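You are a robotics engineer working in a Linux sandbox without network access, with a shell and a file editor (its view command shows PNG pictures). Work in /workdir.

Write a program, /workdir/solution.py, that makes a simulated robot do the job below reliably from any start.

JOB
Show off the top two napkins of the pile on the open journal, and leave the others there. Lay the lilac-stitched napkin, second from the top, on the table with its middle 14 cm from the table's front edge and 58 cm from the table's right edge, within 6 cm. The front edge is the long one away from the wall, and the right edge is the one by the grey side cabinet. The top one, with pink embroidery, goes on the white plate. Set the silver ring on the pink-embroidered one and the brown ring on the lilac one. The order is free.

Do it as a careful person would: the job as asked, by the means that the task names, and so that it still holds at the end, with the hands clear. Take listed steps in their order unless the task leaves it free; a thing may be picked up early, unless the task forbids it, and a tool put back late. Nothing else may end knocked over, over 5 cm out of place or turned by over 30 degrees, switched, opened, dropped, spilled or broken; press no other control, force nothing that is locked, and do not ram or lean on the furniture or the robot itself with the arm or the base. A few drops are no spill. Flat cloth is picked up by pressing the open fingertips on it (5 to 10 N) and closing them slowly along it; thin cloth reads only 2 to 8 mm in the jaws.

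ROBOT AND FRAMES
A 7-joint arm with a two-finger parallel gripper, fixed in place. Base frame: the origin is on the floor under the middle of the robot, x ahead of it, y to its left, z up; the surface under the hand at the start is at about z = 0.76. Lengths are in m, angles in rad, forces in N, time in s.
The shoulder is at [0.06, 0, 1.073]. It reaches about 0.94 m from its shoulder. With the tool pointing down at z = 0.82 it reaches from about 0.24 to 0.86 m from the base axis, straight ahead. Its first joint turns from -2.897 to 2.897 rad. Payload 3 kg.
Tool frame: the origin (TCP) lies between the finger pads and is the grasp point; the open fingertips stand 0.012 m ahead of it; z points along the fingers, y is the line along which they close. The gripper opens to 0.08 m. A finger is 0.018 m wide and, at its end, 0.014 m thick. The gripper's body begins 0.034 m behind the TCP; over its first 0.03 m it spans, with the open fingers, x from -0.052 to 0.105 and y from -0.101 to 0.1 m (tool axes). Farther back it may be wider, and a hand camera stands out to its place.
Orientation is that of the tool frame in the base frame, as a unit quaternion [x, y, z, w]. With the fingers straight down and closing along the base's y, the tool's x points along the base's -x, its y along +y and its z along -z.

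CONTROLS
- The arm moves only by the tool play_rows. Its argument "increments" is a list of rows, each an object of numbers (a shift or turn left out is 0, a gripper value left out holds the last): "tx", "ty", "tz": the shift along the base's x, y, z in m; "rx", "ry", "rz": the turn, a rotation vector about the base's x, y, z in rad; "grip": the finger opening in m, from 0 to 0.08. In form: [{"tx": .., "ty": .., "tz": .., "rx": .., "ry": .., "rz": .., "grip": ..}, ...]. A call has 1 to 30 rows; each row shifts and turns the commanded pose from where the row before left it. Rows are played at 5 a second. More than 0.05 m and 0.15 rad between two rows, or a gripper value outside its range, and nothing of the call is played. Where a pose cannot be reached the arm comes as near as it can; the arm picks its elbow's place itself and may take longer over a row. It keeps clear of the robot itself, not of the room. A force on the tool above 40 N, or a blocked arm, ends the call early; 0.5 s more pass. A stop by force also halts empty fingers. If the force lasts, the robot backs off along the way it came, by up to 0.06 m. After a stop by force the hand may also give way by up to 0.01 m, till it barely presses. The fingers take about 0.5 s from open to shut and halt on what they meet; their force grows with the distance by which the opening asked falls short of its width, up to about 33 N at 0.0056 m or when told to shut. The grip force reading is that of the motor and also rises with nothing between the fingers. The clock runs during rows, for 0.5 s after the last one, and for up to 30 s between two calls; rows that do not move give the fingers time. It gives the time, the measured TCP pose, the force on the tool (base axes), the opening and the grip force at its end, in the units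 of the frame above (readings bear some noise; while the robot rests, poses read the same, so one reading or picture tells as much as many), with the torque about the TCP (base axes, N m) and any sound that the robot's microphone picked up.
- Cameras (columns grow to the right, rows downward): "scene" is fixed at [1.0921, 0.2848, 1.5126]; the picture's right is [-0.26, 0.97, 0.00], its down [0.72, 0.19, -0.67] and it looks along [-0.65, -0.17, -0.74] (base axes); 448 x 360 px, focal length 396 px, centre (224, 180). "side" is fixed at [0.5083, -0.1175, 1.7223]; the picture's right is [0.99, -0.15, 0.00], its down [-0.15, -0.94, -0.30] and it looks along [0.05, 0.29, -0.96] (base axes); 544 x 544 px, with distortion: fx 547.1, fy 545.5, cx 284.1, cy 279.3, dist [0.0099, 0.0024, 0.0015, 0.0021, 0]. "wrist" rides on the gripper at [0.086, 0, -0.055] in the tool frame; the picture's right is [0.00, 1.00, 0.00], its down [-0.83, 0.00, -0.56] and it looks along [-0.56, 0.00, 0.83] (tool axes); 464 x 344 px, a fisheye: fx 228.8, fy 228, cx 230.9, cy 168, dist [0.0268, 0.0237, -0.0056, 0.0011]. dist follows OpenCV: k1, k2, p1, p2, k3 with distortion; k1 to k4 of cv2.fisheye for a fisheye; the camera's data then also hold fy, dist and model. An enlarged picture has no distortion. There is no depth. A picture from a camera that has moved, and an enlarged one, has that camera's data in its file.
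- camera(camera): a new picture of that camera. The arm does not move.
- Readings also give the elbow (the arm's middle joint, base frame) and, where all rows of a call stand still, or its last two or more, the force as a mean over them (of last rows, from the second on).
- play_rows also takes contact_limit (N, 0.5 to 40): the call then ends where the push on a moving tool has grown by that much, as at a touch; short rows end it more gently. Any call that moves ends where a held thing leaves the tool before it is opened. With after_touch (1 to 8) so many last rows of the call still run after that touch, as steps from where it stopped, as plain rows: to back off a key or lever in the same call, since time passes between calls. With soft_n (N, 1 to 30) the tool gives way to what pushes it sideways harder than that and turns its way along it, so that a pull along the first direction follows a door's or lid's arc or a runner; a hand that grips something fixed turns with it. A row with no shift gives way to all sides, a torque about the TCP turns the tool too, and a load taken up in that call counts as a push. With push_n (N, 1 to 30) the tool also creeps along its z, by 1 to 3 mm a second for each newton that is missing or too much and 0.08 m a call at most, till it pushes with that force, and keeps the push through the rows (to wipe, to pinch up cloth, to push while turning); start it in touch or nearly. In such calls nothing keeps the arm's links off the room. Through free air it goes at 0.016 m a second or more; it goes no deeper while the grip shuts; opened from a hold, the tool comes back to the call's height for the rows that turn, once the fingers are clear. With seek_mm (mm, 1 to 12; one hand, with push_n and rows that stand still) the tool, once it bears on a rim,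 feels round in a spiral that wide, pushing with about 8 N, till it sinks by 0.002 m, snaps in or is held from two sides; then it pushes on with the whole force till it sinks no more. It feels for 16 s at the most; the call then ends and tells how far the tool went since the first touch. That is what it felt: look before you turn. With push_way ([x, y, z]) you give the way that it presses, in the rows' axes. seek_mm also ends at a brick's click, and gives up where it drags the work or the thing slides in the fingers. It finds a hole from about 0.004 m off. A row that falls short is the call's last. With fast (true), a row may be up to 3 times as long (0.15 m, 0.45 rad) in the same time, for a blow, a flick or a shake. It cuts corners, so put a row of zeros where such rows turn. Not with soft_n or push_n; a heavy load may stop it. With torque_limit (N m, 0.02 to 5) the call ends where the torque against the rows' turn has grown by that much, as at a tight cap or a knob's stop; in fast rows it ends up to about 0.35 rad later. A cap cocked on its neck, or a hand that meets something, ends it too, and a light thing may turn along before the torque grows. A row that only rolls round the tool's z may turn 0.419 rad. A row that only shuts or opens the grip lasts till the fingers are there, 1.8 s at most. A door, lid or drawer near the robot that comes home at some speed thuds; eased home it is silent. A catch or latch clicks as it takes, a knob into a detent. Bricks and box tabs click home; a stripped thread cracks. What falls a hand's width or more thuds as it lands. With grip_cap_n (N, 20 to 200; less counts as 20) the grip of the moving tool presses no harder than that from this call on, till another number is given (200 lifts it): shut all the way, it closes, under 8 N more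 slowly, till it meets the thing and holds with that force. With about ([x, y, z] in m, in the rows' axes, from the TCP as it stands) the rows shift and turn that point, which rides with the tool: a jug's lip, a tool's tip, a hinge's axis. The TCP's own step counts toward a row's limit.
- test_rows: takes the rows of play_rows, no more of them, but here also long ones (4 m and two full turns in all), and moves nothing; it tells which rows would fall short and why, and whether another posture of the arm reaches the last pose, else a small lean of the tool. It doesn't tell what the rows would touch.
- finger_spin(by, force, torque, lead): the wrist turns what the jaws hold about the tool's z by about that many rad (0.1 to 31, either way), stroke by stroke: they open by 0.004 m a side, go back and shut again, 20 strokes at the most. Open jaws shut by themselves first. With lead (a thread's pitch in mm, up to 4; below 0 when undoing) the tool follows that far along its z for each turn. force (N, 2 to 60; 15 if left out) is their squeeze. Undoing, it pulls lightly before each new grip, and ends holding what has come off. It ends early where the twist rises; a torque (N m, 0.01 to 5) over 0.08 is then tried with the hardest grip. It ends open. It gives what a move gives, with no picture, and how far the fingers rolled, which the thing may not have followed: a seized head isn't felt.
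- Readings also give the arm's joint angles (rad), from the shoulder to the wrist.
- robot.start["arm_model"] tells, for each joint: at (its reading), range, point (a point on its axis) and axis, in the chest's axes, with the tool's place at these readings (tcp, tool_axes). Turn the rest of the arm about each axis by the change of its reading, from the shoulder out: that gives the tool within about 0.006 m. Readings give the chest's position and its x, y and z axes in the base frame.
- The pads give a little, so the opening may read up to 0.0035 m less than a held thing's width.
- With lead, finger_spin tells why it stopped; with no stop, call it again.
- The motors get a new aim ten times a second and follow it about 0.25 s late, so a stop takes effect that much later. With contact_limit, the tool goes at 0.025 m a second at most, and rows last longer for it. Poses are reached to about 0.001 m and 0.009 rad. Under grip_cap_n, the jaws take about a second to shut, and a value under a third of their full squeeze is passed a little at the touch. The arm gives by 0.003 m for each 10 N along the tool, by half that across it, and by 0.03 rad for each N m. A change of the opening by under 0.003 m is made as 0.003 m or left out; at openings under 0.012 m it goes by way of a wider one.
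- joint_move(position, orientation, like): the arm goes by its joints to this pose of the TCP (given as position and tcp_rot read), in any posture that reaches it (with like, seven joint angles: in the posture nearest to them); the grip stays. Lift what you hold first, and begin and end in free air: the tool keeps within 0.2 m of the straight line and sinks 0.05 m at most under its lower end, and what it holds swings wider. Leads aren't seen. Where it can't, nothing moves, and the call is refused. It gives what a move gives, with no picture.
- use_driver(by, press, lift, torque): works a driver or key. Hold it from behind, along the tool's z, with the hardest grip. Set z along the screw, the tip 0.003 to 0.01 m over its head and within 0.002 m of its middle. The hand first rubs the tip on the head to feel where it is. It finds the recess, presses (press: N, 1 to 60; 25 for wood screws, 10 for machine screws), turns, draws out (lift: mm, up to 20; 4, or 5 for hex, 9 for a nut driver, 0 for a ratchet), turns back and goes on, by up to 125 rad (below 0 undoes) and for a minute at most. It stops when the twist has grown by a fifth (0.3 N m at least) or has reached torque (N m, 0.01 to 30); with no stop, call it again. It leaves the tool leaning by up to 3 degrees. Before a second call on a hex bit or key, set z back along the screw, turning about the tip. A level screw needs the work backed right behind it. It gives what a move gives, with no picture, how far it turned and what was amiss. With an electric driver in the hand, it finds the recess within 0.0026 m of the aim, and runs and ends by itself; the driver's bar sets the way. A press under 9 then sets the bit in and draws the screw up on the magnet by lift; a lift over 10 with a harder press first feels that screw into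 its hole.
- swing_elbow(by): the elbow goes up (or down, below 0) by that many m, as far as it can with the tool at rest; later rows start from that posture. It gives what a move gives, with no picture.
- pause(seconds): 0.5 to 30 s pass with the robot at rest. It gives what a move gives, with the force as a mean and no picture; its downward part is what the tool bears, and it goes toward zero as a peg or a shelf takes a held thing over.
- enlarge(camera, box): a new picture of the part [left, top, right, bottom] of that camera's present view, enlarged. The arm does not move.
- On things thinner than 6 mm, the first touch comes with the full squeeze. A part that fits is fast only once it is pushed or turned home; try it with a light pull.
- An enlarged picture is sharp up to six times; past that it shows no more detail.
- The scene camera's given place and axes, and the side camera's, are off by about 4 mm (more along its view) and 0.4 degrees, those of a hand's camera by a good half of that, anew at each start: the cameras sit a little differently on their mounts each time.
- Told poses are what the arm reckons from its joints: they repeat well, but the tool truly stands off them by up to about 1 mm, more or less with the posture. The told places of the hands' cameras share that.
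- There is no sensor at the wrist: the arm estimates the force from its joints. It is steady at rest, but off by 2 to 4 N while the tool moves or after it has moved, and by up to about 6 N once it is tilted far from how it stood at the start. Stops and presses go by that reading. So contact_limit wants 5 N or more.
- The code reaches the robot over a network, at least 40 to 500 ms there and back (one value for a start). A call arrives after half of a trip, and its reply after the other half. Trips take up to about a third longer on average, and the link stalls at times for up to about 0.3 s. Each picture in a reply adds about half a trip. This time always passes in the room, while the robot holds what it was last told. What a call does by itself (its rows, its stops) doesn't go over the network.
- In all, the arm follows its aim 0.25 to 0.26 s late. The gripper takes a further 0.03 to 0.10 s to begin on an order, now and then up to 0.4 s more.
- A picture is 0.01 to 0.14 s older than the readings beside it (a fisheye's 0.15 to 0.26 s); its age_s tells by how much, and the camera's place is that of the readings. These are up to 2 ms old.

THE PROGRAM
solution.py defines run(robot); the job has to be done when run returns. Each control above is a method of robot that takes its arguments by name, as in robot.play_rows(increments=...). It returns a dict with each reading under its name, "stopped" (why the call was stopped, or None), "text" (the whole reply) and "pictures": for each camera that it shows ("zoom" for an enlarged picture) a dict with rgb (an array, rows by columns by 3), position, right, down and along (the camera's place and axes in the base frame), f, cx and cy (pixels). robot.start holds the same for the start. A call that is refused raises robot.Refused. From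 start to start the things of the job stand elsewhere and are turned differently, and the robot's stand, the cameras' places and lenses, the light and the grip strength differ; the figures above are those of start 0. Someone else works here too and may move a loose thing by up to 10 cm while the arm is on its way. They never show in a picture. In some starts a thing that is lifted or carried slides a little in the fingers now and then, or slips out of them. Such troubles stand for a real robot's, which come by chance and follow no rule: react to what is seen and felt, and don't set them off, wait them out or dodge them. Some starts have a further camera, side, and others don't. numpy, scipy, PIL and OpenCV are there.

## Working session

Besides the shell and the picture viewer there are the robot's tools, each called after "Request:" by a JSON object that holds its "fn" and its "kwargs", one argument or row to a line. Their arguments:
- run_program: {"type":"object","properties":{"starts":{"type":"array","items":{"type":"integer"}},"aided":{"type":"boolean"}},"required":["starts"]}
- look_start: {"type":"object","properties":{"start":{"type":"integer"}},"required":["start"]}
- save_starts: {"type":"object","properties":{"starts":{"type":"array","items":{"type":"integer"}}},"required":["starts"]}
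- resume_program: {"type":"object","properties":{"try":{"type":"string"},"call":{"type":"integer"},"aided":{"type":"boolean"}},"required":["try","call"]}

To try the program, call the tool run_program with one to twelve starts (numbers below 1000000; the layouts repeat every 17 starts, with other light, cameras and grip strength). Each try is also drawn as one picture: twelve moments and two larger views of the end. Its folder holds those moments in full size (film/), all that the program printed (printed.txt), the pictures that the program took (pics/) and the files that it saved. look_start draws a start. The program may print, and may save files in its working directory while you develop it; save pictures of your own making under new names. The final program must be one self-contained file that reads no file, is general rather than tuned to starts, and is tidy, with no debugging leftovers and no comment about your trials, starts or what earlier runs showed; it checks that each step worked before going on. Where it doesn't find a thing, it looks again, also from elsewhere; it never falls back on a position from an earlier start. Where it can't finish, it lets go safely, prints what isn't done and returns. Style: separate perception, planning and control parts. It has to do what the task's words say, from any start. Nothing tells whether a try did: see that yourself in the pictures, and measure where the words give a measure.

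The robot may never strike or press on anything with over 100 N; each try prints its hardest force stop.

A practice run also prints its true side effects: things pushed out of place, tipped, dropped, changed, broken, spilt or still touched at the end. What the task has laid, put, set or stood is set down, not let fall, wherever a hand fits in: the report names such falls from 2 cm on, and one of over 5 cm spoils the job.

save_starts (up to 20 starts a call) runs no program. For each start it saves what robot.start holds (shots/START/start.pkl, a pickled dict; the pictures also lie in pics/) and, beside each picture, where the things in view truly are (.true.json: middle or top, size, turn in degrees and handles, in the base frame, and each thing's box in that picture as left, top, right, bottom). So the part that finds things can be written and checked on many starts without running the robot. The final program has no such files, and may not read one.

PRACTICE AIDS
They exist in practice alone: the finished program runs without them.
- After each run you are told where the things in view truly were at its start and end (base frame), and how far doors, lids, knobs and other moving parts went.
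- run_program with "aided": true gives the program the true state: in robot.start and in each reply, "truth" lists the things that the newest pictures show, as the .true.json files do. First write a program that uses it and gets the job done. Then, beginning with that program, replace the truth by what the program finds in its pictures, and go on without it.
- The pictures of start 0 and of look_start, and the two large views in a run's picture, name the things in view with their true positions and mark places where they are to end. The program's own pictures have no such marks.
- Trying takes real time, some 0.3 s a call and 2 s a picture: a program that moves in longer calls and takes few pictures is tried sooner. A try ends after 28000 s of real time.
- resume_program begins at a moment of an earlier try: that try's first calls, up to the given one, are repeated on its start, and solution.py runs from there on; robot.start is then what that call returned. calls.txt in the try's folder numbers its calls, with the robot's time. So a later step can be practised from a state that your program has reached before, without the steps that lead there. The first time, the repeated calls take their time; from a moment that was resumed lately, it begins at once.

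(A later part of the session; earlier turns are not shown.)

Request:
{"fn": "run_program", "kwargs": {
  "starts": [239,240,241,242,243,244,245,246]
}}

```text
start 239: the program ran to its end; ended at 242 s after 170 calls; force stops 0; side effects: none; picture: runs/025_start239/film.png
truly, at the start (base frame, m): pink stitched napkin middle [0.707, 0.151, 0.791], its own corners [[0.62, 0.151, 0.783], [0.623, 0.147, 0.785], [0.626, 0.149, 0.786], [0.624, 0.152, 0.786]], 27% lying open; white plate middle [0.396, 0.027, 0.768], turned -130.0 degrees; lilac stitched napkin middle [0.734, 0.173, 0.79], its own corners [[0.742, 0.259, 0.789], [0.737, 0.257, 0.79], [0.74, 0.254, 0.791], [0.742, 0.255, 0.791]], 27% lying open; table front strip top [0.395, 0.63, 0.76], turned -90.0 degrees; napkin ring middle [0.349, 0.549, 0.774], turned 116.0 degrees; napkin ring middle [0.311, 0.347, 0.774], turned 83.0 degrees; right clip lever middle [0.614, 0.07, 0.788], turned to -1.3 degrees (shut -29.0, open 20.0); binder clip middle [0.602, 0.061, 0.78], turned -52.0 degrees; yellow stitched napkin middle [0.765, 0.132, 0.788], its own corners [[0.733, 0.052, 0.783], [0.738, 0.052, 0.785], [0.736, 0.056, 0.786], [0.734, 0.056, 0.786]], 27% lying open; art journal middle [0.769, 0.166, 0.775], turned -90.0 degrees; stained plastic board middle [0.777, 0.129, 0.767], turned -90.0 degrees; green stitched napkin middle [0.779, 0.21, 0.786], its own corners [[0.804, 0.293, 0.783], [0.798, 0.292, 0.785], [0.801, 0.288, 0.786], [0.804, 0.288, 0.786]], 27% lying open; blue stitched napkin middle [0.816, 0.143, 0.785], its own corners [[0.9, 0.118, 0.783], [0.898, 0.124, 0.785], [0.894, 0.121, 0.786], [0.895, 0.119, 0.786]], 27% lying open; glass work board middle [0.816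, 0.251, 0.764], turned -90.0 degrees
truly, at the end (base frame, m): pink stitched napkin middle [0.409, 0.028, 0.77], its own corners [[0.408, -0.056, 0.775], [0.412, -0.052, 0.776], [0.41, -0.049, 0.784], [0.408, -0.051, 0.785]], 26% lying open; white plate middle [0.396, 0.027, 0.768], turned -130.0 degrees; lilac stitched napkin middle [0.384, 0.427, 0.765], its own corners [[0.419, 0.444, 0.761], [0.411, 0.438, 0.76], [0.374, 0.437, 0.76], [0.359, 0.436, 0.76]], 23% lying open; table front strip top [0.395, 0.63, 0.76], turned -90.0 degrees; napkin ring middle [0.409, 0.03, 0.783], turned 58.0 degrees; napkin ring middle [0.387, 0.428, 0.779], turned 82.0 degrees; yellow stitched napkin middle [0.765, 0.132, 0.788], its own corners [[0.733, 0.051, 0.783], [0.739, 0.052, 0.785], [0.737, 0.056, 0.786], [0.734, 0.056, 0.786]], 27% lying open; green stitched napkin middle [0.779, 0.209, 0.786], its own corners [[0.804, 0.293, 0.783], [0.798, 0.291, 0.785], [0.801, 0.287, 0.786], [0.804, 0.288, 0.786]], 27% lying open; art journal middle [0.77, 0.165, 0.775], turned -90.0 degrees; blue stitched napkin middle [0.817, 0.143, 0.785], its own corners [[0.9, 0.118, 0.783], [0.899, 0.124, 0.785], [0.895, 0.121, 0.786], [0.895, 0.119, 0.786]], 27% lying open; stained plastic board middle [0.777, 0.129, 0.767], turned -90.0 degrees; right clip lever middle [0.614, 0.07, 0.788], turned to -1.3 degrees (shut -29.0, open 20.0); glass work board middle [0.816, 0.251, 0.764], turned -90.0 degrees; binder clip middle [0.602, 0.06, 0.78], turned -52.0 degrees; napkin box lid middle [0.75, 0.393, 0.808], turned to -0.0 degrees (shut 0.0, open 150.0); journal cover middle [0.77, 0.374, 0.776], turned to -0.0 degrees (shut 180.0, open 0.0)
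truly, parts that move: right clip lever turns from -29 (shut) to 20 (open) degrees: -1.3 at the start, -1.3 to -0.7 on the way, -1.3 at the end; napkin box lid turns from 0 (shut) to 150 (open) degrees: -0 at the start, -0 to -0 on the way, -0 at the end; journal cover turns from 180 (shut) to 0 (open) degrees: -0 at the start, -0 to -0 on the way, -0 at the end; left clip lever turns from -29 (shut) to 20 (open) degrees: -1.4 at the start, -1.4 to -1.4 on the way, -1.4 at the end
Done: both napkins lie in their places under their rings.

start 240: the program ran to its end; ended at 283 s after 170 calls; force stops 0; side effects: none; picture: runs/025_start240/film.png
truly, at the start (base frame, m): pink stitched napkin middle [0.757, 0.151, 0.791], its own corners [[0.67, 0.151, 0.783], [0.673, 0.146, 0.785], [0.676, 0.149, 0.786], [0.674, 0.152, 0.786]], 27% lying open; white plate middle [0.413, -0.016, 0.768], turned -38.0 degrees; lilac stitched napkin middle [0.784, 0.173, 0.79], its own corners [[0.792, 0.259, 0.789], [0.787, 0.257, 0.79], [0.79, 0.254, 0.791], [0.792, 0.255, 0.791]], 27% lying open; table front strip top [0.445, 0.63, 0.76], turned -90.0 degrees; napkin ring middle [0.356, 0.295, 0.774], turned -173.0 degrees; napkin ring middle [0.528, 0.39, 0.774], turned 143.0 degrees; left clip lever middle [0.662, 0.448, 0.788], turned to -1.4 degrees (shut -29.0, open 20.0); binder clip middle [0.649, 0.456, 0.78], turned -123.0 degrees; right clip lever middle [0.664, 0.07, 0.788], turned to -1.3 degrees (shut -29.0, open 20.0); binder clip middle [0.652, 0.061, 0.78], turned -52.0 degrees
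truly, at the end (base frame, m): pink stitched napkin middle [0.421, -0.018, 0.77], its own corners [[0.389, -0.096, 0.774], [0.392, -0.093, 0.774], [0.391, -0.09, 0.782], [0.388, -0.09, 0.784]], 26% lying open; white plate middle [0.413, -0.016, 0.768], turned -38.0 degrees; lilac stitched napkin middle [0.435, 0.424, 0.763], its own corners [[0.426, 0.425, 0.76], [0.399, 0.433, 0.761], [0.371, 0.472, 0.761], [0.372, 0.475, 0.761]], 25% lying open; table front strip top [0.445, 0.63, 0.76], turned -90.0 degrees; napkin ring middle [0.418, -0.012, 0.782], turned 139.0 degrees; napkin ring middle [0.441, 0.424, 0.777], turned 152.0 degrees; yellow stitched napkin middle [0.816, 0.134, 0.788], its own corners [[0.783, 0.054, 0.783], [0.789, 0.055, 0.785], [0.787, 0.059, 0.786], [0.784, 0.058, 0.786]], 27% lying open; green stitched napkin middle [0.829, 0.211, 0.786], its own corners [[0.854, 0.295, 0.783], [0.849, 0.293, 0.785], [0.851, 0.289, 0.786], [0.854, 0.29, 0.786]], 27% lying open; art journal middle [0.82, 0.168, 0.775], turned -90.0 degrees; blue stitched napkin middle [0.867, 0.145, 0.785], its own corners [[0.95, 0.12, 0.783], [0.949, 0.125, 0.785], [0.945, 0.123, 0.786], [0.946, 0.12, 0.786]], 27% lying open; stained plastic board middle [0.827, 0.129, 0.767], turned -90.0 degrees; right clip lever middle [0.665, 0.073, 0.788], turned to -1.3 degrees (shut -29.0, open 20.0); glass work board middle [0.866, 0.251, 0.764], turned -90.0 degrees; binder clip middle [0.653, 0.064, 0.78], turned -52.0 degrees; napkin box lid middle [0.802, 0.396, 0.808], turned to -0.0 degrees (shut 0.0, open 150.0); journal cover middle [0.822, 0.377, 0.776], turned to -0.0 degrees (shut 180.0, open 0.0)
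truly, parts that move: left clip lever turns from -29 (shut) to 20 (open) degrees: -1.4 at the start, -1.4 to -1.4 on the way, -1.4 at the end; right clip lever turns from -29 (shut) to 20 (open) degrees: -1.3 at the start, -1.3 to -0.7 on the way, -1.3 at the end; napkin box lid turns from 0 (shut) to 150 (open) degrees: -0 at the start, -0 to -0 on the way, -0 at the end; journal cover turns from 180 (shut) to 0 (open) degrees: -0 at the start, -0 to -0 on the way, -0 at the end
Done: both napkins lie in their places under their rings.

start 241: the program ran to its end; ended at 183 s after 146 calls; force stops 1, the hardest at 40 N; side effects: none; picture: runs/025_start241/film.png
truly, at the start (base frame, m): pink stitched napkin middle [0.707, 0.101, 0.791], its own corners [[0.62, 0.101, 0.783], [0.623, 0.097, 0.785], [0.626, 0.099, 0.786], [0.624, 0.102, 0.786]], 27% lying open; white plate middle [0.402, -0.023, 0.768], turned -79.0 degrees; lilac stitched napkin middle [0.734, 0.123, 0.79], its own corners [[0.742, 0.209, 0.789], [0.737, 0.207, 0.79], [0.74, 0.204, 0.791], [0.742, 0.205, 0.791]], 27% lying open; table front strip top [0.395, 0.58, 0.76], turned -90.0 degrees; napkin ring middle [0.385, 0.171, 0.774], turned 169.0 degrees; napkin ring middle [0.511, 0.248, 0.774], turned 73.0 degrees; left clip lever middle [0.612, 0.398, 0.788], turned to -1.4 degrees (shut -29.0, open 20.0); binder clip middle [0.599, 0.406, 0.78], turned -123.0 degrees; napkin box lid middle [0.75, 0.343, 0.808], turned to -0.0 degrees (shut 0.0, open 150.0); red stitched napkin middle [0.754, 0.345, 0.786], its own corners [[0.68, 0.389, 0.786], [0.68, 0.386, 0.786], [0.684, 0.387, 0.788], [0.684, 0.39, 0.788]], 27% lying open; clear napkin box middle [0.754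, 0.344, 0.795], turned -76.0 degrees; ink pencil middle [0.737, 0.516, 0.768], turned -90.0 degrees; ink pencil middle [0.739, 0.527, 0.768], turned -90.0 degrees; ink pencil middle [0.74, 0.538, 0.768], turned -90.0 degrees; ink pencil middle [0.737, 0.548, 0.768], turned -90.0 degrees; ink pencil middle [0.739, 0.559, 0.768], turned -90.0 degrees
truly, at the end (base frame, m): pink stitched napkin middle [0.403, -0.016, 0.769], its own corners [[0.375, -0.096, 0.772], [0.375, -0.091, 0.772], [0.378, -0.088, 0.781], [0.376, -0.089, 0.784]], 26% lying open; white plate middle [0.402, -0.023, 0.768], turned -79.0 degrees; lilac stitched napkin middle [0.403, 0.373, 0.765], its own corners [[0.37, 0.385, 0.761], [0.361, 0.392, 0.762], [0.358, 0.394, 0.766], [0.362, 0.422, 0.76]], 24% lying open; napkin ring middle [0.407, -0.014, 0.782], turned 138.0 degrees; napkin ring middle [0.411, 0.373, 0.78], turned 109.0 degrees; yellow stitched napkin middle [0.765, 0.082, 0.788], its own corners [[0.733, 0.002, 0.783], [0.738, 0.003, 0.785], [0.736, 0.007, 0.786], [0.733, 0.006, 0.786]], 27% lying open; green stitched napkin middle [0.779, 0.159, 0.786], its own corners [[0.804, 0.243, 0.783], [0.799, 0.241, 0.785], [0.801, 0.238, 0.786], [0.804, 0.238, 0.786]], 27% lying open; art journal middle [0.77, 0.116, 0.775], turned -90.0 degrees; blue stitched napkin middle [0.817, 0.093, 0.785], its own corners [[0.9, 0.069, 0.783], [0.899, 0.074, 0.785], [0.895, 0.071, 0.786], [0.895, 0.069, 0.786]], 27% lying open; stained plastic board middle [0.777, 0.079, 0.767], turned -90.0 degrees; right clip lever middle [0.615, 0.02, 0.788], turned to -1.3 degrees (shut -29.0, open 20.0); glass work board middle [0.816, 0.201, 0.764], turned -90.0 degrees; binder clip middle [0.603, 0.011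, 0.78], turned -52.0 degrees; napkin box lid middle [0.751, 0.344, 0.808], turned to -0.0 degrees (shut 0.0, open 150.0); journal cover middle [0.77, 0.325, 0.776], turned to -0.0 degrees (shut 180.0, open 0.0); clear napkin box middle [0.755, 0.345, 0.795], turned -76.0 degrees
truly, parts that move: left clip lever turns from -29 (shut) to 20 (open) degrees: -1.4 at the start, -1.4 to -1.4 on the way, -1.4 at the end; napkin box lid turns from 0 (shut) to 150 (open) degrees: -0 at the start, -0 to -0 on the way, -0 at the end; right clip lever turns from -29 (shut) to 20 (open) degrees: -1.3 at the start, -1.3 to -0.7 on the way, -1.3 at the end; journal cover turns from 180 (shut) to 0 (open) degrees: -0 at the start, -0 to -0 on the way, -0 at the end
Done: both napkins lie in their places under their rings.

start 242: the program ran to its end; ended at 187 s after 144 calls; force stops 0; side effects: none; picture: runs/025_start242/film.png
truly, at the start (base frame, m): pink stitched napkin middle [0.757, 0.101, 0.791], its own corners [[0.67, 0.101, 0.783], [0.673, 0.096, 0.785], [0.676, 0.099, 0.786], [0.674, 0.102, 0.786]], 27% lying open; white plate middle [0.474, -0.117, 0.768], turned -105.0 degrees; lilac stitched napkin middle [0.784, 0.123, 0.79], its own corners [[0.792, 0.209, 0.789], [0.787, 0.207, 0.79], [0.79, 0.204, 0.791], [0.792, 0.205, 0.791]], 27% lying open; table front strip top [0.445, 0.58, 0.76], turned -90.0 degrees; napkin ring middle [0.563, 0.2, 0.774], turned 89.0 degrees; napkin ring middle [0.45, 0.237, 0.774], turned -158.0 degrees; left clip lever middle [0.662, 0.398, 0.788], turned to -1.4 degrees (shut -29.0, open 20.0); binder clip middle [0.649, 0.406, 0.78], turned -123.0 degrees; napkin box lid middle [0.8, 0.343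, 0.808], turned to -0.0 degrees (shut 0.0, open 150.0); red stitched napkin middle [0.804, 0.345, 0.786], its own corners [[0.73, 0.389, 0.786], [0.73, 0.386, 0.786], [0.734, 0.387, 0.788], [0.734, 0.39, 0.788]], 27% lying open; clear napkin box middle [0.804, 0.344, 0.795], turned -76.0 degrees; journal cover middle [0.82, 0.325, 0.776], turned to -0.0 degrees (shut 180.0, open 0.0); ink pencil middle [0.787, 0.516, 0.768], turned -90.0 degrees; frosted plastic board middle [0.819, 0.359, 0.767], turned -90.0 degrees; ink pencil middle [0.789, 0.527, 0.768], turned -90.0 degrees; right clip lever middle [0.664, 0.02, 0.788], turned to -1.3 degrees (shut -29.0, open 20.0)
truly, at the end (base frame, m): pink stitched napkin middle [0.473, -0.131, 0.771], its own corners [[0.389, -0.131, 0.776], [0.393, -0.132, 0.778], [0.396, -0.126, 0.784], [0.397, -0.124, 0.786]], 24% lying open; white plate middle [0.474, -0.117, 0.768], turned -105.0 degrees; lilac stitched napkin middle [0.443, 0.378, 0.765], its own corners [[0.458, 0.402, 0.76], [0.439, 0.394, 0.76], [0.427, 0.4, 0.76], [0.39, 0.435, 0.761]], 25% lying open; table front strip top [0.445, 0.58, 0.76], turned -90.0 degrees; napkin ring middle [0.479, -0.119, 0.782], turned 52.0 degrees; napkin ring middle [0.447, 0.379, 0.777], turned -175.0 degrees; yellow stitched napkin middle [0.816, 0.082, 0.788], its own corners [[0.784, 0.001, 0.783], [0.789, 0.002, 0.785], [0.787, 0.006, 0.786], [0.785, 0.005, 0.786]], 27% lying open; green stitched napkin middle [0.829, 0.159, 0.786], its own corners [[0.854, 0.242, 0.783], [0.848, 0.241, 0.785], [0.851, 0.237, 0.786], [0.854, 0.237, 0.786]], 27% lying open; art journal middle [0.82, 0.115, 0.775], turned -90.0 degrees; blue stitched napkin middle [0.867, 0.093, 0.785],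 its own corners [[0.951, 0.068, 0.783], [0.949, 0.073, 0.785], [0.945, 0.071, 0.786], [0.946, 0.068, 0.786]], 27% lying open; stained plastic board middle [0.827, 0.079, 0.767], turned -90.0 degrees; right clip lever middle [0.665, 0.019, 0.788], turned to -1.3 degrees (shut -29.0, open 20.0); glass work board middle [0.866, 0.201, 0.764], turned -90.0 degrees; binder clip middle [0.653, 0.009, 0.78], turned -52.0 degrees; napkin box lid middle [0.8, 0.343, 0.808], turned to -0.0 degrees (shut 0.0, open 150.0); journal cover middle [0.82, 0.324, 0.776], turned to -0.0 degrees (shut 180.0, open 0.0)
truly, parts that move: left clip lever turns from -29 (shut) to 20 (open) degrees: -1.4 at the start, -1.4 to -1.4 on the way, -1.4 at the end; napkin box lid turns from 0 (shut) to 150 (open) degrees: -0 at the start, -0 to -0 on the way, -0 at the end; journal cover turns from 180 (shut) to 0 (open) degrees: -0 at the start, -0 to -0 on the way, -0 at the end; right clip lever turns from -29 (shut) to 20 (open) degrees: -1.3 at the start, -1.3 to -0.7 on the way, -1.3 at the end
Done: both napkins lie in their places under their rings.

start 243: the program ran to its end; ended at 251 s after 169 calls; force stops 0; side effects: none; picture: runs/025_start243/film.png
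truly, at the start (base frame, m): pink stitched napkin middle [0.707, 0.201, 0.791], its own corners [[0.62, 0.201, 0.783], [0.623, 0.197, 0.785], [0.626, 0.199, 0.786], [0.624, 0.202, 0.786]], 27% lying open; white plate middle [0.4, 0.041, 0.768], turned 130.0 degrees; lilac stitched napkin middle [0.734, 0.223, 0.79], its own corners [[0.742, 0.309, 0.789], [0.737, 0.307, 0.79], [0.74, 0.304, 0.791], [0.742, 0.305, 0.791]], 27% lying open; table front strip top [0.395, 0.68, 0.76], turned -90.0 degrees; napkin ring middle [0.446, 0.305, 0.774], turned 116.0 degrees; napkin ring middle [0.376, 0.518, 0.774], turned 2.0 degrees; right clip lever middle [0.614, 0.12, 0.788], turned to -1.3 degrees (shut -29.0, open 20.0); binder clip middle [0.602, 0.111, 0.78], turned -52.0 degrees; left clip lever middle [0.612, 0.498, 0.788], turned to -1.4 degrees (shut -29.0, open 20.0); binder clip middle [0.599, 0.506, 0.78], turned -123.0 degrees; yellow stitched napkin middle [0.765, 0.182, 0.788], its own corners [[0.733, 0.102, 0.783], [0.738, 0.102, 0.785], [0.736, 0.106, 0.786], [0.734, 0.106, 0.786]], 27% lying open; napkin box lid middle [0.75, 0.443, 0.808], turned to -0.0 degrees (shut 0.0, open 150.0); green stitched napkin middle [0.779, 0.26, 0.786], its own corners [[0.804, 0.343, 0.783], [0.798, 0.342, 0.785], [0.801, 0.338, 0.786], [0.804, 0.338, 0.786]], 27% lying open; art journal middle [0.769, 0.216, 0.775], turned -90.0 degrees; clear napkin box middle [0.754, 0.444, 0.795], turned -76.0 degrees; red stitched napkin middle [0.754, 0.445, 0.786], its own corners [[0.68, 0.489, 0.786], [0.68, 0.486, 0.786], [0.684, 0.487, 0.788], [0.684, 0.49, 0.788]], 27% lying open
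truly, at the end (base frame, m): pink stitched napkin middle [0.407, 0.045, 0.77], its own corners [[0.399, -0.037, 0.773], [0.403, -0.033, 0.775], [0.404, -0.031, 0.786], [0.4, -0.033, 0.787]], 26% lying open; white plate middle [0.4, 0.041, 0.768], turned 130.0 degrees; lilac stitched napkin middle [0.396, 0.479, 0.765], its own corners [[0.397, 0.479, 0.76], [0.384, 0.476, 0.76], [0.382, 0.487, 0.761], [0.324, 0.527, 0.761]], 24% lying open; table front strip top [0.395, 0.68, 0.76], turned -90.0 degrees; napkin ring middle [0.415, 0.048, 0.784], turned 85.0 degrees; napkin ring middle [0.396, 0.478, 0.781], turned 3.0 degrees; yellow stitched napkin middle [0.766, 0.182, 0.788], its own corners [[0.734, 0.101, 0.783], [0.739, 0.102, 0.785], [0.737, 0.106, 0.786], [0.734, 0.106, 0.786]], 27% lying open; green stitched napkin middle [0.779, 0.259, 0.786], its own corners [[0.804, 0.342, 0.783], [0.799, 0.341, 0.785], [0.801, 0.337, 0.786], [0.804, 0.338, 0.786]], 27% lying open; art journal middle [0.77, 0.215, 0.775], turned -90.0 degrees; blue stitched napkin middle [0.817, 0.193, 0.785], its own corners [[0.901, 0.168, 0.783], [0.899, 0.174, 0.785], [0.895, 0.171, 0.786], [0.896, 0.169, 0.786]], 27% lying open; stained plastic board middle [0.777, 0.179, 0.767], turned -90.0 degrees; right clip lever middle [0.615, 0.119, 0.788], turned to -1.3 degrees (shut -29.0, open 20.0); glass work board middle [0.816, 0.301, 0.764], turned -90.0 degrees; binder clip middle [0.603, 0.11, 0.78], turned -52.0 degrees; napkin box lid middle [0.75, 0.443, 0.808], turned to -0.0 degrees (shut 0.0, open 150.0); journal cover middle [0.77, 0.424, 0.776], turned to -0.0 degrees (shut 180.0, open 0.0)
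truly, parts that move: right clip lever turns from -29 (shut) to 20 (open) degrees: -1.3 at the start, -1.3 to -0.7 on the way, -1.3 at the end; left clip lever turns from -29 (shut) to 20 (open) degrees: -1.4 at the start, -1.4 to -1.4 on the way, -1.4 at the end; napkin box lid turns from 0 (shut) to 150 (open) degrees: -0 at the start, -0 to -0 on the way, -0 at the end; journal cover turns from 180 (shut) to 0 (open) degrees: -0 at the start, -0 to -0 on the way, -0 at the end
Done: both napkins lie in their places under their rings.

start 244: the program ran to its end; ended at 194 s after 144 calls; force stops 0; side effects: none; picture: runs/025_start244/film.png
truly, at the start (base frame, m): pink stitched napkin middle [0.757, 0.101, 0.791], its own corners [[0.67, 0.101, 0.783], [0.673, 0.096, 0.785], [0.676, 0.099, 0.786], [0.674, 0.102, 0.786]], 27% lying open; white plate middle [0.42, 0.16, 0.768], turned -60.0 degrees; lilac stitched napkin middle [0.784, 0.123, 0.79], its own corners [[0.792, 0.209, 0.789], [0.787, 0.207, 0.79], [0.79, 0.204, 0.791], [0.792, 0.205, 0.791]], 27% lying open; table front strip top [0.445, 0.58, 0.76], turned -90.0 degrees; napkin ring middle [0.549, 0.368, 0.774], turned 12.0 degrees; napkin ring middle [0.394, 0.526, 0.774], turned -60.0 degrees; left clip lever middle [0.662, 0.398, 0.788], turned to -1.4 degrees (shut -29.0, open 20.0)
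truly, at the end (base frame, m): pink stitched napkin middle [0.423, 0.16, 0.77], its own corners [[0.351, 0.115, 0.773], [0.356, 0.113, 0.775], [0.356, 0.119, 0.779], [0.354, 0.121, 0.782]], 26% lying open; white plate middle [0.42, 0.16, 0.768], turned -60.0 degrees; lilac stitched napkin middle [0.427, 0.39, 0.763], its own corners [[0.425, 0.393, 0.76], [0.362, 0.441, 0.761], [0.365, 0.442, 0.762], [0.367, 0.445, 0.762]], 25% lying open; table front strip top [0.445, 0.58, 0.76], turned -90.0 degrees; napkin ring middle [0.427, 0.157, 0.783], turned -2.0 degrees; napkin ring middle [0.437, 0.386, 0.776], turned -82.0 degrees; yellow stitched napkin middle [0.816, 0.09, 0.788], its own corners [[0.783, 0.009, 0.783], [0.789, 0.01, 0.785], [0.787, 0.014, 0.786], [0.784, 0.014, 0.786]], 27% lying open; green stitched napkin middle [0.83, 0.167, 0.786], its own corners [[0.856, 0.25, 0.783], [0.851, 0.249, 0.785], [0.853, 0.245, 0.786], [0.856, 0.245, 0.786]], 27% lying open; art journal middle [0.821, 0.124, 0.775], turned -91.0 degrees; blue stitched napkin middle [0.868, 0.101, 0.785], its own corners [[0.951, 0.075, 0.783], [0.949, 0.08, 0.785], [0.946, 0.078, 0.786], [0.946, 0.075, 0.786]], 27% lying open; stained plastic board middle [0.827, 0.08, 0.767], turned -90.0 degrees; right clip lever middle [0.665, 0.03, 0.788], turned to -1.3 degrees (shut -29.0, open 20.0); glass work board middle [0.866, 0.201, 0.764], turned -90.0 degrees; binder clip middle [0.652, 0.021, 0.78], turned -53.0 degrees; napkin box lid middle [0.804, 0.351, 0.808], turned to -0.0 degrees (shut 0.0, open 150.0); journal cover middle [0.824, 0.333, 0.776], turned to -0.0 degrees (shut 180.0, open 0.0)
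truly, parts that move: left clip lever turns from -29 (shut) to 20 (open) degrees: -1.4 at the start, -1.4 to -1.4 on the way, -1.4 at the end; right clip lever turns from -29 (shut) to 20 (open) degrees: -1.3 at the start, -1.3 to -0.7 on the way, -1.3 at the end; napkin box lid turns from 0 (shut) to 150 (open) degrees: -0 at the start, -0 to -0 on the way, -0 at the end; journal cover turns from 180 (shut) to 0 (open) degrees: -0 at the start, -0 to -0 on the way, -0 at the end
Done: both napkins lie in their places under their rings.

start 245: the program ran to its end; ended at 247 s after 201 calls; force stops 0; side effects: none; picture: runs/025_start245/film.png
truly, at the start (base frame, m): pink stitched napkin middle [0.757, 0.101, 0.791], its own corners [[0.67, 0.101, 0.783], [0.673, 0.096, 0.785], [0.676, 0.099, 0.786], [0.674, 0.102, 0.786]], 27% lying open; white plate middle [0.483, -0.124, 0.768], turned 95.0 degrees; lilac stitched napkin middle [0.784, 0.123, 0.79], its own corners [[0.792, 0.209, 0.789], [0.787, 0.207, 0.79], [0.79, 0.204, 0.791], [0.792, 0.205, 0.791]], 27% lying open; table front strip top [0.445, 0.58, 0.76], turned -90.0 degrees; napkin ring middle [0.487, 0.103, 0.774], turned -122.0 degrees; napkin ring middle [0.476, 0.323, 0.774], turned 159.0 degrees; left clip lever middle [0.662, 0.398, 0.788], turned to -1.4 degrees (shut -29.0, open 20.0); binder clip middle [0.649, 0.406, 0.78], turned -123.0 degrees
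truly, at the end (base frame, m): pink stitched napkin middle [0.484, -0.114, 0.769], its own corners [[0.404, -0.089, 0.776], [0.408, -0.093, 0.779], [0.409, -0.097, 0.774], [0.413, -0.089, 0.788]], 26% lying open; white plate middle [0.483, -0.124, 0.768], turned 95.0 degrees; lilac stitched napkin middle [0.425, 0.396, 0.768], its own corners [[0.457, 0.401, 0.76], [0.448, 0.399, 0.76], [0.423, 0.404, 0.761], [0.411, 0.407, 0.76]], 19% lying open; napkin ring middle [0.483, -0.123, 0.782], turned -152.0 degrees; napkin ring middle [0.442, 0.377, 0.777], turned 100.0 degrees; yellow stitched napkin middle [0.815, 0.082, 0.788], its own corners [[0.783, 0.002, 0.783], [0.789, 0.002, 0.785], [0.787, 0.006, 0.786], [0.784, 0.006, 0.786]], 27% lying open; green stitched napkin middle [0.829, 0.16, 0.786], its own corners [[0.854, 0.243, 0.783], [0.848, 0.242, 0.785], [0.851, 0.238, 0.786], [0.854, 0.238, 0.786]], 27% lying open; art journal middle [0.82, 0.116, 0.775], turned -90.0 degrees; blue stitched napkin middle [0.867, 0.093, 0.785], its own corners [[0.95, 0.069, 0.783], [0.949, 0.074, 0.785], [0.945, 0.071, 0.786], [0.945, 0.069, 0.786]], 27% lying open; stained plastic board middle [0.827, 0.079, 0.767], turned -90.0 degrees; right clip lever middle [0.664, 0.02, 0.788], turned to -1.3 degrees (shut -29.0, open 20.0); glass work board middle [0.866, 0.201, 0.764], turned -90.0 degrees; binder clip middle [0.652, 0.011, 0.78], turned -52.0 degrees; napkin box lid middle [0.8, 0.344, 0.808], turned to -0.0 degrees (shut 0.0, open 150.0); journal cover middle [0.82, 0.325, 0.776], turned to -0.0 degrees (shut 180.0, open 0.0); clear napkin box middle [0.805, 0.345, 0.795], turned -76.0 degrees
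truly, parts that move: left clip lever turns from -29 (shut) to 20 (open) degrees: -1.4 at the start, -1.4 to -1.4 on the way, -1.4 at the end; right clip lever turns from -29 (shut) to 20 (open) degrees: -1.3 at the start, -1.3 to -0.7 on the way, -1.3 at the end; napkin box lid turns from 0 (shut) to 150 (open) degrees: -0 at the start, -0 to -0 on the way, -0 at the end; journal cover turns from 180 (shut) to 0 (open) degrees: -0 at the start, -0 to -0 on the way, -0 at the end
Done: both napkins lie in their places under their rings.

start 246: the program ran to its end; ended at 340 s after 225 calls; force stops 0; side effects: none; picture: runs/025_start246/film.png
truly, at the start (base frame, m): pink stitched napkin middle [0.64, 0.43, 0.791], its own corners [[0.579, 0.369, 0.783], [0.584, 0.368, 0.785], [0.584, 0.371, 0.786], [0.581, 0.372, 0.786]], 27% lying open; white plate middle [0.547, 0.051, 0.768], turned -36.0 degrees; lilac stitched napkin middle [0.644, 0.465, 0.79], its own corners [[0.588, 0.531, 0.789], [0.587, 0.526, 0.79], [0.591, 0.526, 0.791], [0.592, 0.529, 0.791]], 27% lying open; table front strip top [0.081, 0.548, 0.76], turned -45.0 degrees; napkin ring middle [0.372, 0.311, 0.774], turned -144.0 degrees; napkin ring middle [0.251, 0.493, 0.774], turned 27.0 degrees; right clip lever middle [0.632, 0.307, 0.788], turned to -1.3 degrees (shut -29.0, open 20.0); binder clip middle [0.63, 0.292, 0.78], turned -7.0 degrees; yellow stitched napkin middle [0.695, 0.458, 0.788], its own corners [[0.729, 0.378, 0.783], [0.732, 0.383, 0.785], [0.728, 0.384, 0.786], [0.727, 0.382, 0.786]], 27% lying open; left clip lever middle [0.363, 0.573, 0.788], turned to -1.4 degrees (shut -29.0, open 20.0); art journal middle [0.674, 0.485, 0.775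], turned -45.0 degrees; binder clip middle [0.348, 0.57, 0.78], turned -78.0 degrees; green stitched napkin middle [0.649, 0.522, 0.786], its own corners [[0.608, 0.599, 0.783], [0.606, 0.594, 0.785], [0.61, 0.593, 0.786], [0.612, 0.595, 0.786]], 27% lying open
truly, at the end (base frame, m): pink stitched napkin middle [0.549, 0.037, 0.771], its own corners [[0.471, 0.027, 0.773], [0.475, 0.019, 0.776], [0.477, 0.021, 0.783], [0.476, 0.022, 0.787]], 23% lying open; white plate middle [0.547, 0.051, 0.768], turned -36.0 degrees; lilac stitched napkin middle [0.221, 0.403, 0.764], its own corners [[0.24, 0.433, 0.76], [0.22, 0.421, 0.76], [0.141, 0.424, 0.761], [0.142, 0.43, 0.762]], 25% lying open; table front strip top [0.081, 0.548, 0.76], turned -45.0 degrees; napkin ring middle [0.557, 0.033, 0.785], turned 169.0 degrees; napkin ring middle [0.221, 0.406, 0.778], turned 27.0 degrees; yellow stitched napkin middle [0.694, 0.458, 0.788], its own corners [[0.727, 0.378, 0.783], [0.73, 0.383, 0.785], [0.726, 0.384, 0.786], [0.724, 0.382, 0.786]], 27% lying open; green stitched napkin middle [0.65, 0.522, 0.786], its own corners [[0.608, 0.599, 0.783], [0.606, 0.594, 0.785], [0.61, 0.593, 0.786], [0.612, 0.596, 0.786]], 27% lying open; art journal middle [0.674, 0.485, 0.775], turned -45.0 degrees; blue stitched napkin middle [0.723, 0.502, 0.785], its own corners [[0.8, 0.544, 0.783], [0.795, 0.547, 0.785], [0.794, 0.542, 0.786], [0.796, 0.541, 0.786]], 27% lying open; stained plastic board middle [0.705, 0.464, 0.767], turned -45.0 degrees; right clip lever middle [0.632, 0.308, 0.788], turned to -1.3 degrees (shut -29.0, open 20.0); glass work board middle [0.647, 0.578, 0.764], turned -45.0 degrees; binder clip middle [0.63, 0.292, 0.78], turned -7.0 degrees; napkin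 box lid middle [0.499, 0.632, 0.808], turned to -0.0 degrees (shut 0.0, open 150.0); journal cover middle [0.527, 0.633, 0.776], turned to -0.0 degrees (shut 180.0, open 0.0)
truly, parts that move: right clip lever turns from -29 (shut) to 20 (open) degrees: -1.3 at the start, -1.3 to -0.7 on the way, -1.3 at the end; left clip lever turns from -29 (shut) to 20 (open) degrees: -1.4 at the start, -1.4 to -1.4 on the way, -1.4 at the end; napkin box lid turns from 0 (shut) to 150 (open) degrees: -0 at the start, -0 to -0 on the way, -0 at the end; journal cover turns from 180 (shut) to 0 (open) degrees: -0 at the start, -0 to -0 on the way, -0 at the end
Done: both napkins lie in their places under their rings.
```

```bash
cd /workdir && md5sum solution.py dev/final_v2.py && wc -l solution.py && ls -d runs/024_* runs/025_* && for d in runs/024_* runs/025_*; do echo "== $d: $(wc -l < $d/calls.txt) calls; printed: $(cat $d/printed.txt | head -5)"; done; ls runs/025_start246
```

```text
96a769d67b3f6ff7cb1ca707a096e64a  solution.py
96a769d67b3f6ff7cb1ca707a096e64a  dev/final_v2.py
1056 solution.py
runs/024_start230
runs/024_start231
runs/024_start232
runs/024_start233
runs/024_start234
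runs/024_start235
runs/024_start236
runs/024_start237
runs/024_start238
runs/025_start239
runs/025_start240
runs/025_start241
runs/025_start242
runs/025_start243
runs/025_start244
runs/025_start245
runs/025_start246
== runs/024_start230: 158 calls; printed: Done: both napkins lie in their places under their rings.
== runs/024_start231: 170 calls; printed: Done: both napkins lie in their places under their rings.
== runs/024_start232: 171 calls; printed: Done: both napkins lie in their places under their rings.
== runs/024_start233: 145 calls; printed: Done: both napkins lie in their places under their rings.
== runs/024_start234: 198 calls; printed: Done: both napkins lie in their places under their rings.
== runs/024_start235: 189 calls; printed: Done: both napkins lie in their places under their rings.
== runs/024_start236: 159 calls; printed: Done: both napkins lie in their places under their rings.
== runs/024_start237: 169 calls; printed: Done: both napkins lie in their places under their rings.
== runs/024_start238: 158 calls; printed: Done: both napkins lie in their places under their rings.
== runs/025_start239: 170 calls; printed: Done: both napkins lie in their places under their rings.
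== runs/025_start240: 170 calls; printed: Done: both napkins lie in their places under their rings.
== runs/025_start241: 146 calls; printed: Done: both napkins lie in their places under their rings.
== runs/025_start242: 144 calls; printed: Done: both napkins lie in their places under their rings.
== runs/025_start243: 169 calls; printed: Done: both napkins lie in their places under their rings.
== runs/025_start244: 144 calls; printed: Done: both napkins lie in their places under their rings.
== runs/025_start245: 201 calls; printed: Done: both napkins lie in their places under their rings.
== runs/025_start246: 225 calls; printed: Done: both napkins lie in their places under their rings.
calls.txt
film
film.png
pics
printed.txt
solution.py
```

```bash
cd /workdir && cut -c1-220 runs/025_start246/calls.txt | head -240
```

```text
1 2.9 s play_rows
2 4.9 s joint_move
3 5.9 s play_rows
4 6.2 s camera
5 8.7 s play_rows
6 9.7 s play_rows
7 10.1 s camera
8 12.5 s play_rows
9 14.7 s joint_move
10 15.8 s play_rows
11 16.1 s camera
12 18.6 s play_rows
13 19.6 s play_rows
14 19.9 s camera
15 28.0 s play_rows
16 29.8 s play_rows
17 30.1 s camera
18 30.6 s enlarge
19 34.4 s play_rows
20 35.4 s play_rows
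21 35.7 s camera
22 37.1 s play_rows
23 38.1 s play_rows
24 38.4 s camera
25 38.9 s enlarge
26 43.3 s play_rows
27 44.4 s play_rows
28 44.7 s camera
29 45.3 s enlarge
30 48.7 s play_rows
31 49.7 s play_rows
32 50.1 s camera
33 50.5 s enlarge
34 51.9 s play_rows
35 53.5 s play_rows
36 54.5 s play_rows
37 54.8 s camera
38 57.6 s play_rows
39 64.0 s play_rows
40 65.0 s play_rows
41 66.8 s play_rows
42 68.9 s play_rows
43 72.1 s play_rows
44 73.1 s play_rows
45 73.4 s camera
46 75.0 s play_rows
47 78.0 s play_rows
48 79.7 s play_rows
49 81.5 s play_rows
50 82.9 s play_rows
51 84.1 s play_rows
52 85.6 s play_rows
53 86.6 s play_rows
54 86.9 s camera
55 87.4 s enlarge
56 88.8 s play_rows
57 89.8 s play_rows
58 90.2 s camera
59 92.9 s play_rows
60 94.0 s play_rows
61 94.3 s camera
62 94.8 s enlarge
63 96.3 s play_rows
64 97.7 s play_rows
65 98.8 s play_rows
66 99.1 s camera
67 101.8 s play_rows
68 103.6 s play_rows
69 105.2 s play_rows
70 106.2 s play_rows
71 108.4 s play_rows
72 110.0 s play_rows
73 111.1 s play_rows
74 112.3 s play_rows
75 113.3 s play_rows
76 113.7 s camera
77 114.2 s enlarge
78 115.7 s play_rows
79 117.2 s play_rows
80 119.9 s play_rows
81 121.6 s play_rows
82 123.2 s play_rows
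83 124.3 s play_rows
84 126.5 s play_rows
85 128.0 s play_rows
86 129.0 s play_rows
87 130.2 s play_rows
88 131.2 s play_rows
89 131.6 s camera
90 132.1 s enlarge
91 133.6 s play_rows
92 135.0 s play_rows
93 137.7 s play_rows
94 139.4 s play_rows
95 140.8 s play_rows
96 143.1 s play_rows
97 144.1 s play_rows
98 146.4 s play_rows
99 147.8 s play_rows
100 148.8 s play_rows
101 150.1 s play_rows
102 151.1 s play_rows
103 151.4 s camera
104 152.1 s enlarge
105 153.6 s play_rows
106 155.0 s play_rows
107 156.0 s play_rows
108 156.3 s camera
109 159.1 s play_rows
110 160.9 s play_rows
111 162.3 s play_rows
112 163.3 s play_rows
113 165.0 s play_rows
114 166.4 s play_rows
115 167.6 s play_rows
116 168.9 s play_rows
117 169.9 s play_rows
118 170.2 s camera
119 170.7 s enlarge
120 172.2 s play_rows
121 173.5 s play_rows
122 176.1 s play_rows
123 177.8 s play_rows
124 179.3 s play_rows
125 181.9 s play_rows
126 188.2 s play_rows
127 190.0 s play_rows
128 191.4 s play_rows
129 192.7 s play_rows
130 193.9 s play_rows
131 194.9 s play_rows
132 195.3 s camera
133 195.7 s enlarge
134 197.1 s play_rows
135 198.1 s play_rows
136 198.4 s camera
137 201.5 s play_rows
138 202.5 s play_rows
139 202.9 s camera
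140 203.3 s enlarge
141 207.1 s play_rows
142 208.1 s play_rows
143 208.5 s camera
144 208.9 s enlarge
145 210.4 s play_rows
146 211.5 s play_rows
147 211.8 s camera
148 212.2 s enlarge
149 213.7 s play_rows
150 215.2 s play_rows
151 216.2 s play_rows
152 216.5 s camera
153 219.3 s play_rows
154 221.1 s play_rows
155 222.3 s play_rows
156 224.1 s play_rows
157 229.4 s play_rows
158 231.2 s play_rows
159 232.6 s play_rows
160 233.9 s play_rows
161 237.3 s play_rows
162 238.3 s play_rows
163 238.6 s camera
164 239.0 s enlarge
165 242.7 s play_rows
166 243.8 s play_rows
167 244.1 s camera
168 244.6 s enlarge
169 247.8 s play_rows
170 249.0 s play_rows
171 249.3 s camera
172 249.8 s enlarge
173 251.0 s play_rows
174 252.4 s play_rows
175 253.4 s play_rows
176 253.8 s camera
177 256.4 s play_rows
178 265.8 s play_rows
179 266.9 s play_rows
180 268.6 s play_rows
181 270.7 s play_rows
182 274.1 s play_rows
183 275.5 s play_rows
184 278.5 s play_rows
185 281.0 s play_rows
186 283.5 s play_rows
187 284.9 s play_rows
188 286.1 s play_rows
189 287.9 s play_rows
190 289.5 s joint_move
191 290.6 s play_rows
192 290.9 s camera
193 291.3 s enlarge
194 293.3 s play_rows
195 294.3 s play_rows
196 294.6 s camera
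197 295.1 s enlarge
198 296.6 s play_rows
199 298.1 s play_rows
200 299.1 s play_rows
201 299.4 s camera
202 302.2 s play_rows
203 304.2 s play_rows
204 305.7 s play_rows
205 307.9 s play_rows
206 314.3 s play_rows
207 316.6 s play_rows
208 318.1 s play_rows
209 319.4 s play_rows
210 320.7 s play_rows
211 321.8 s play_rows
212 322.1 s camera
213 322.6 s enlarge
214 327.1 s play_rows
215 328.9 s play_rows
216 329.3 s camera
217 329.7 s enlarge
218 331.1 s play_rows
219 332.1 s play_rows
220 332.4 s camera
221 336.0 s play_rows
222 337.1 s play_rows
223 337.5 s camera
224 337.9 s enlarge
225 339.6 s play_rows
```

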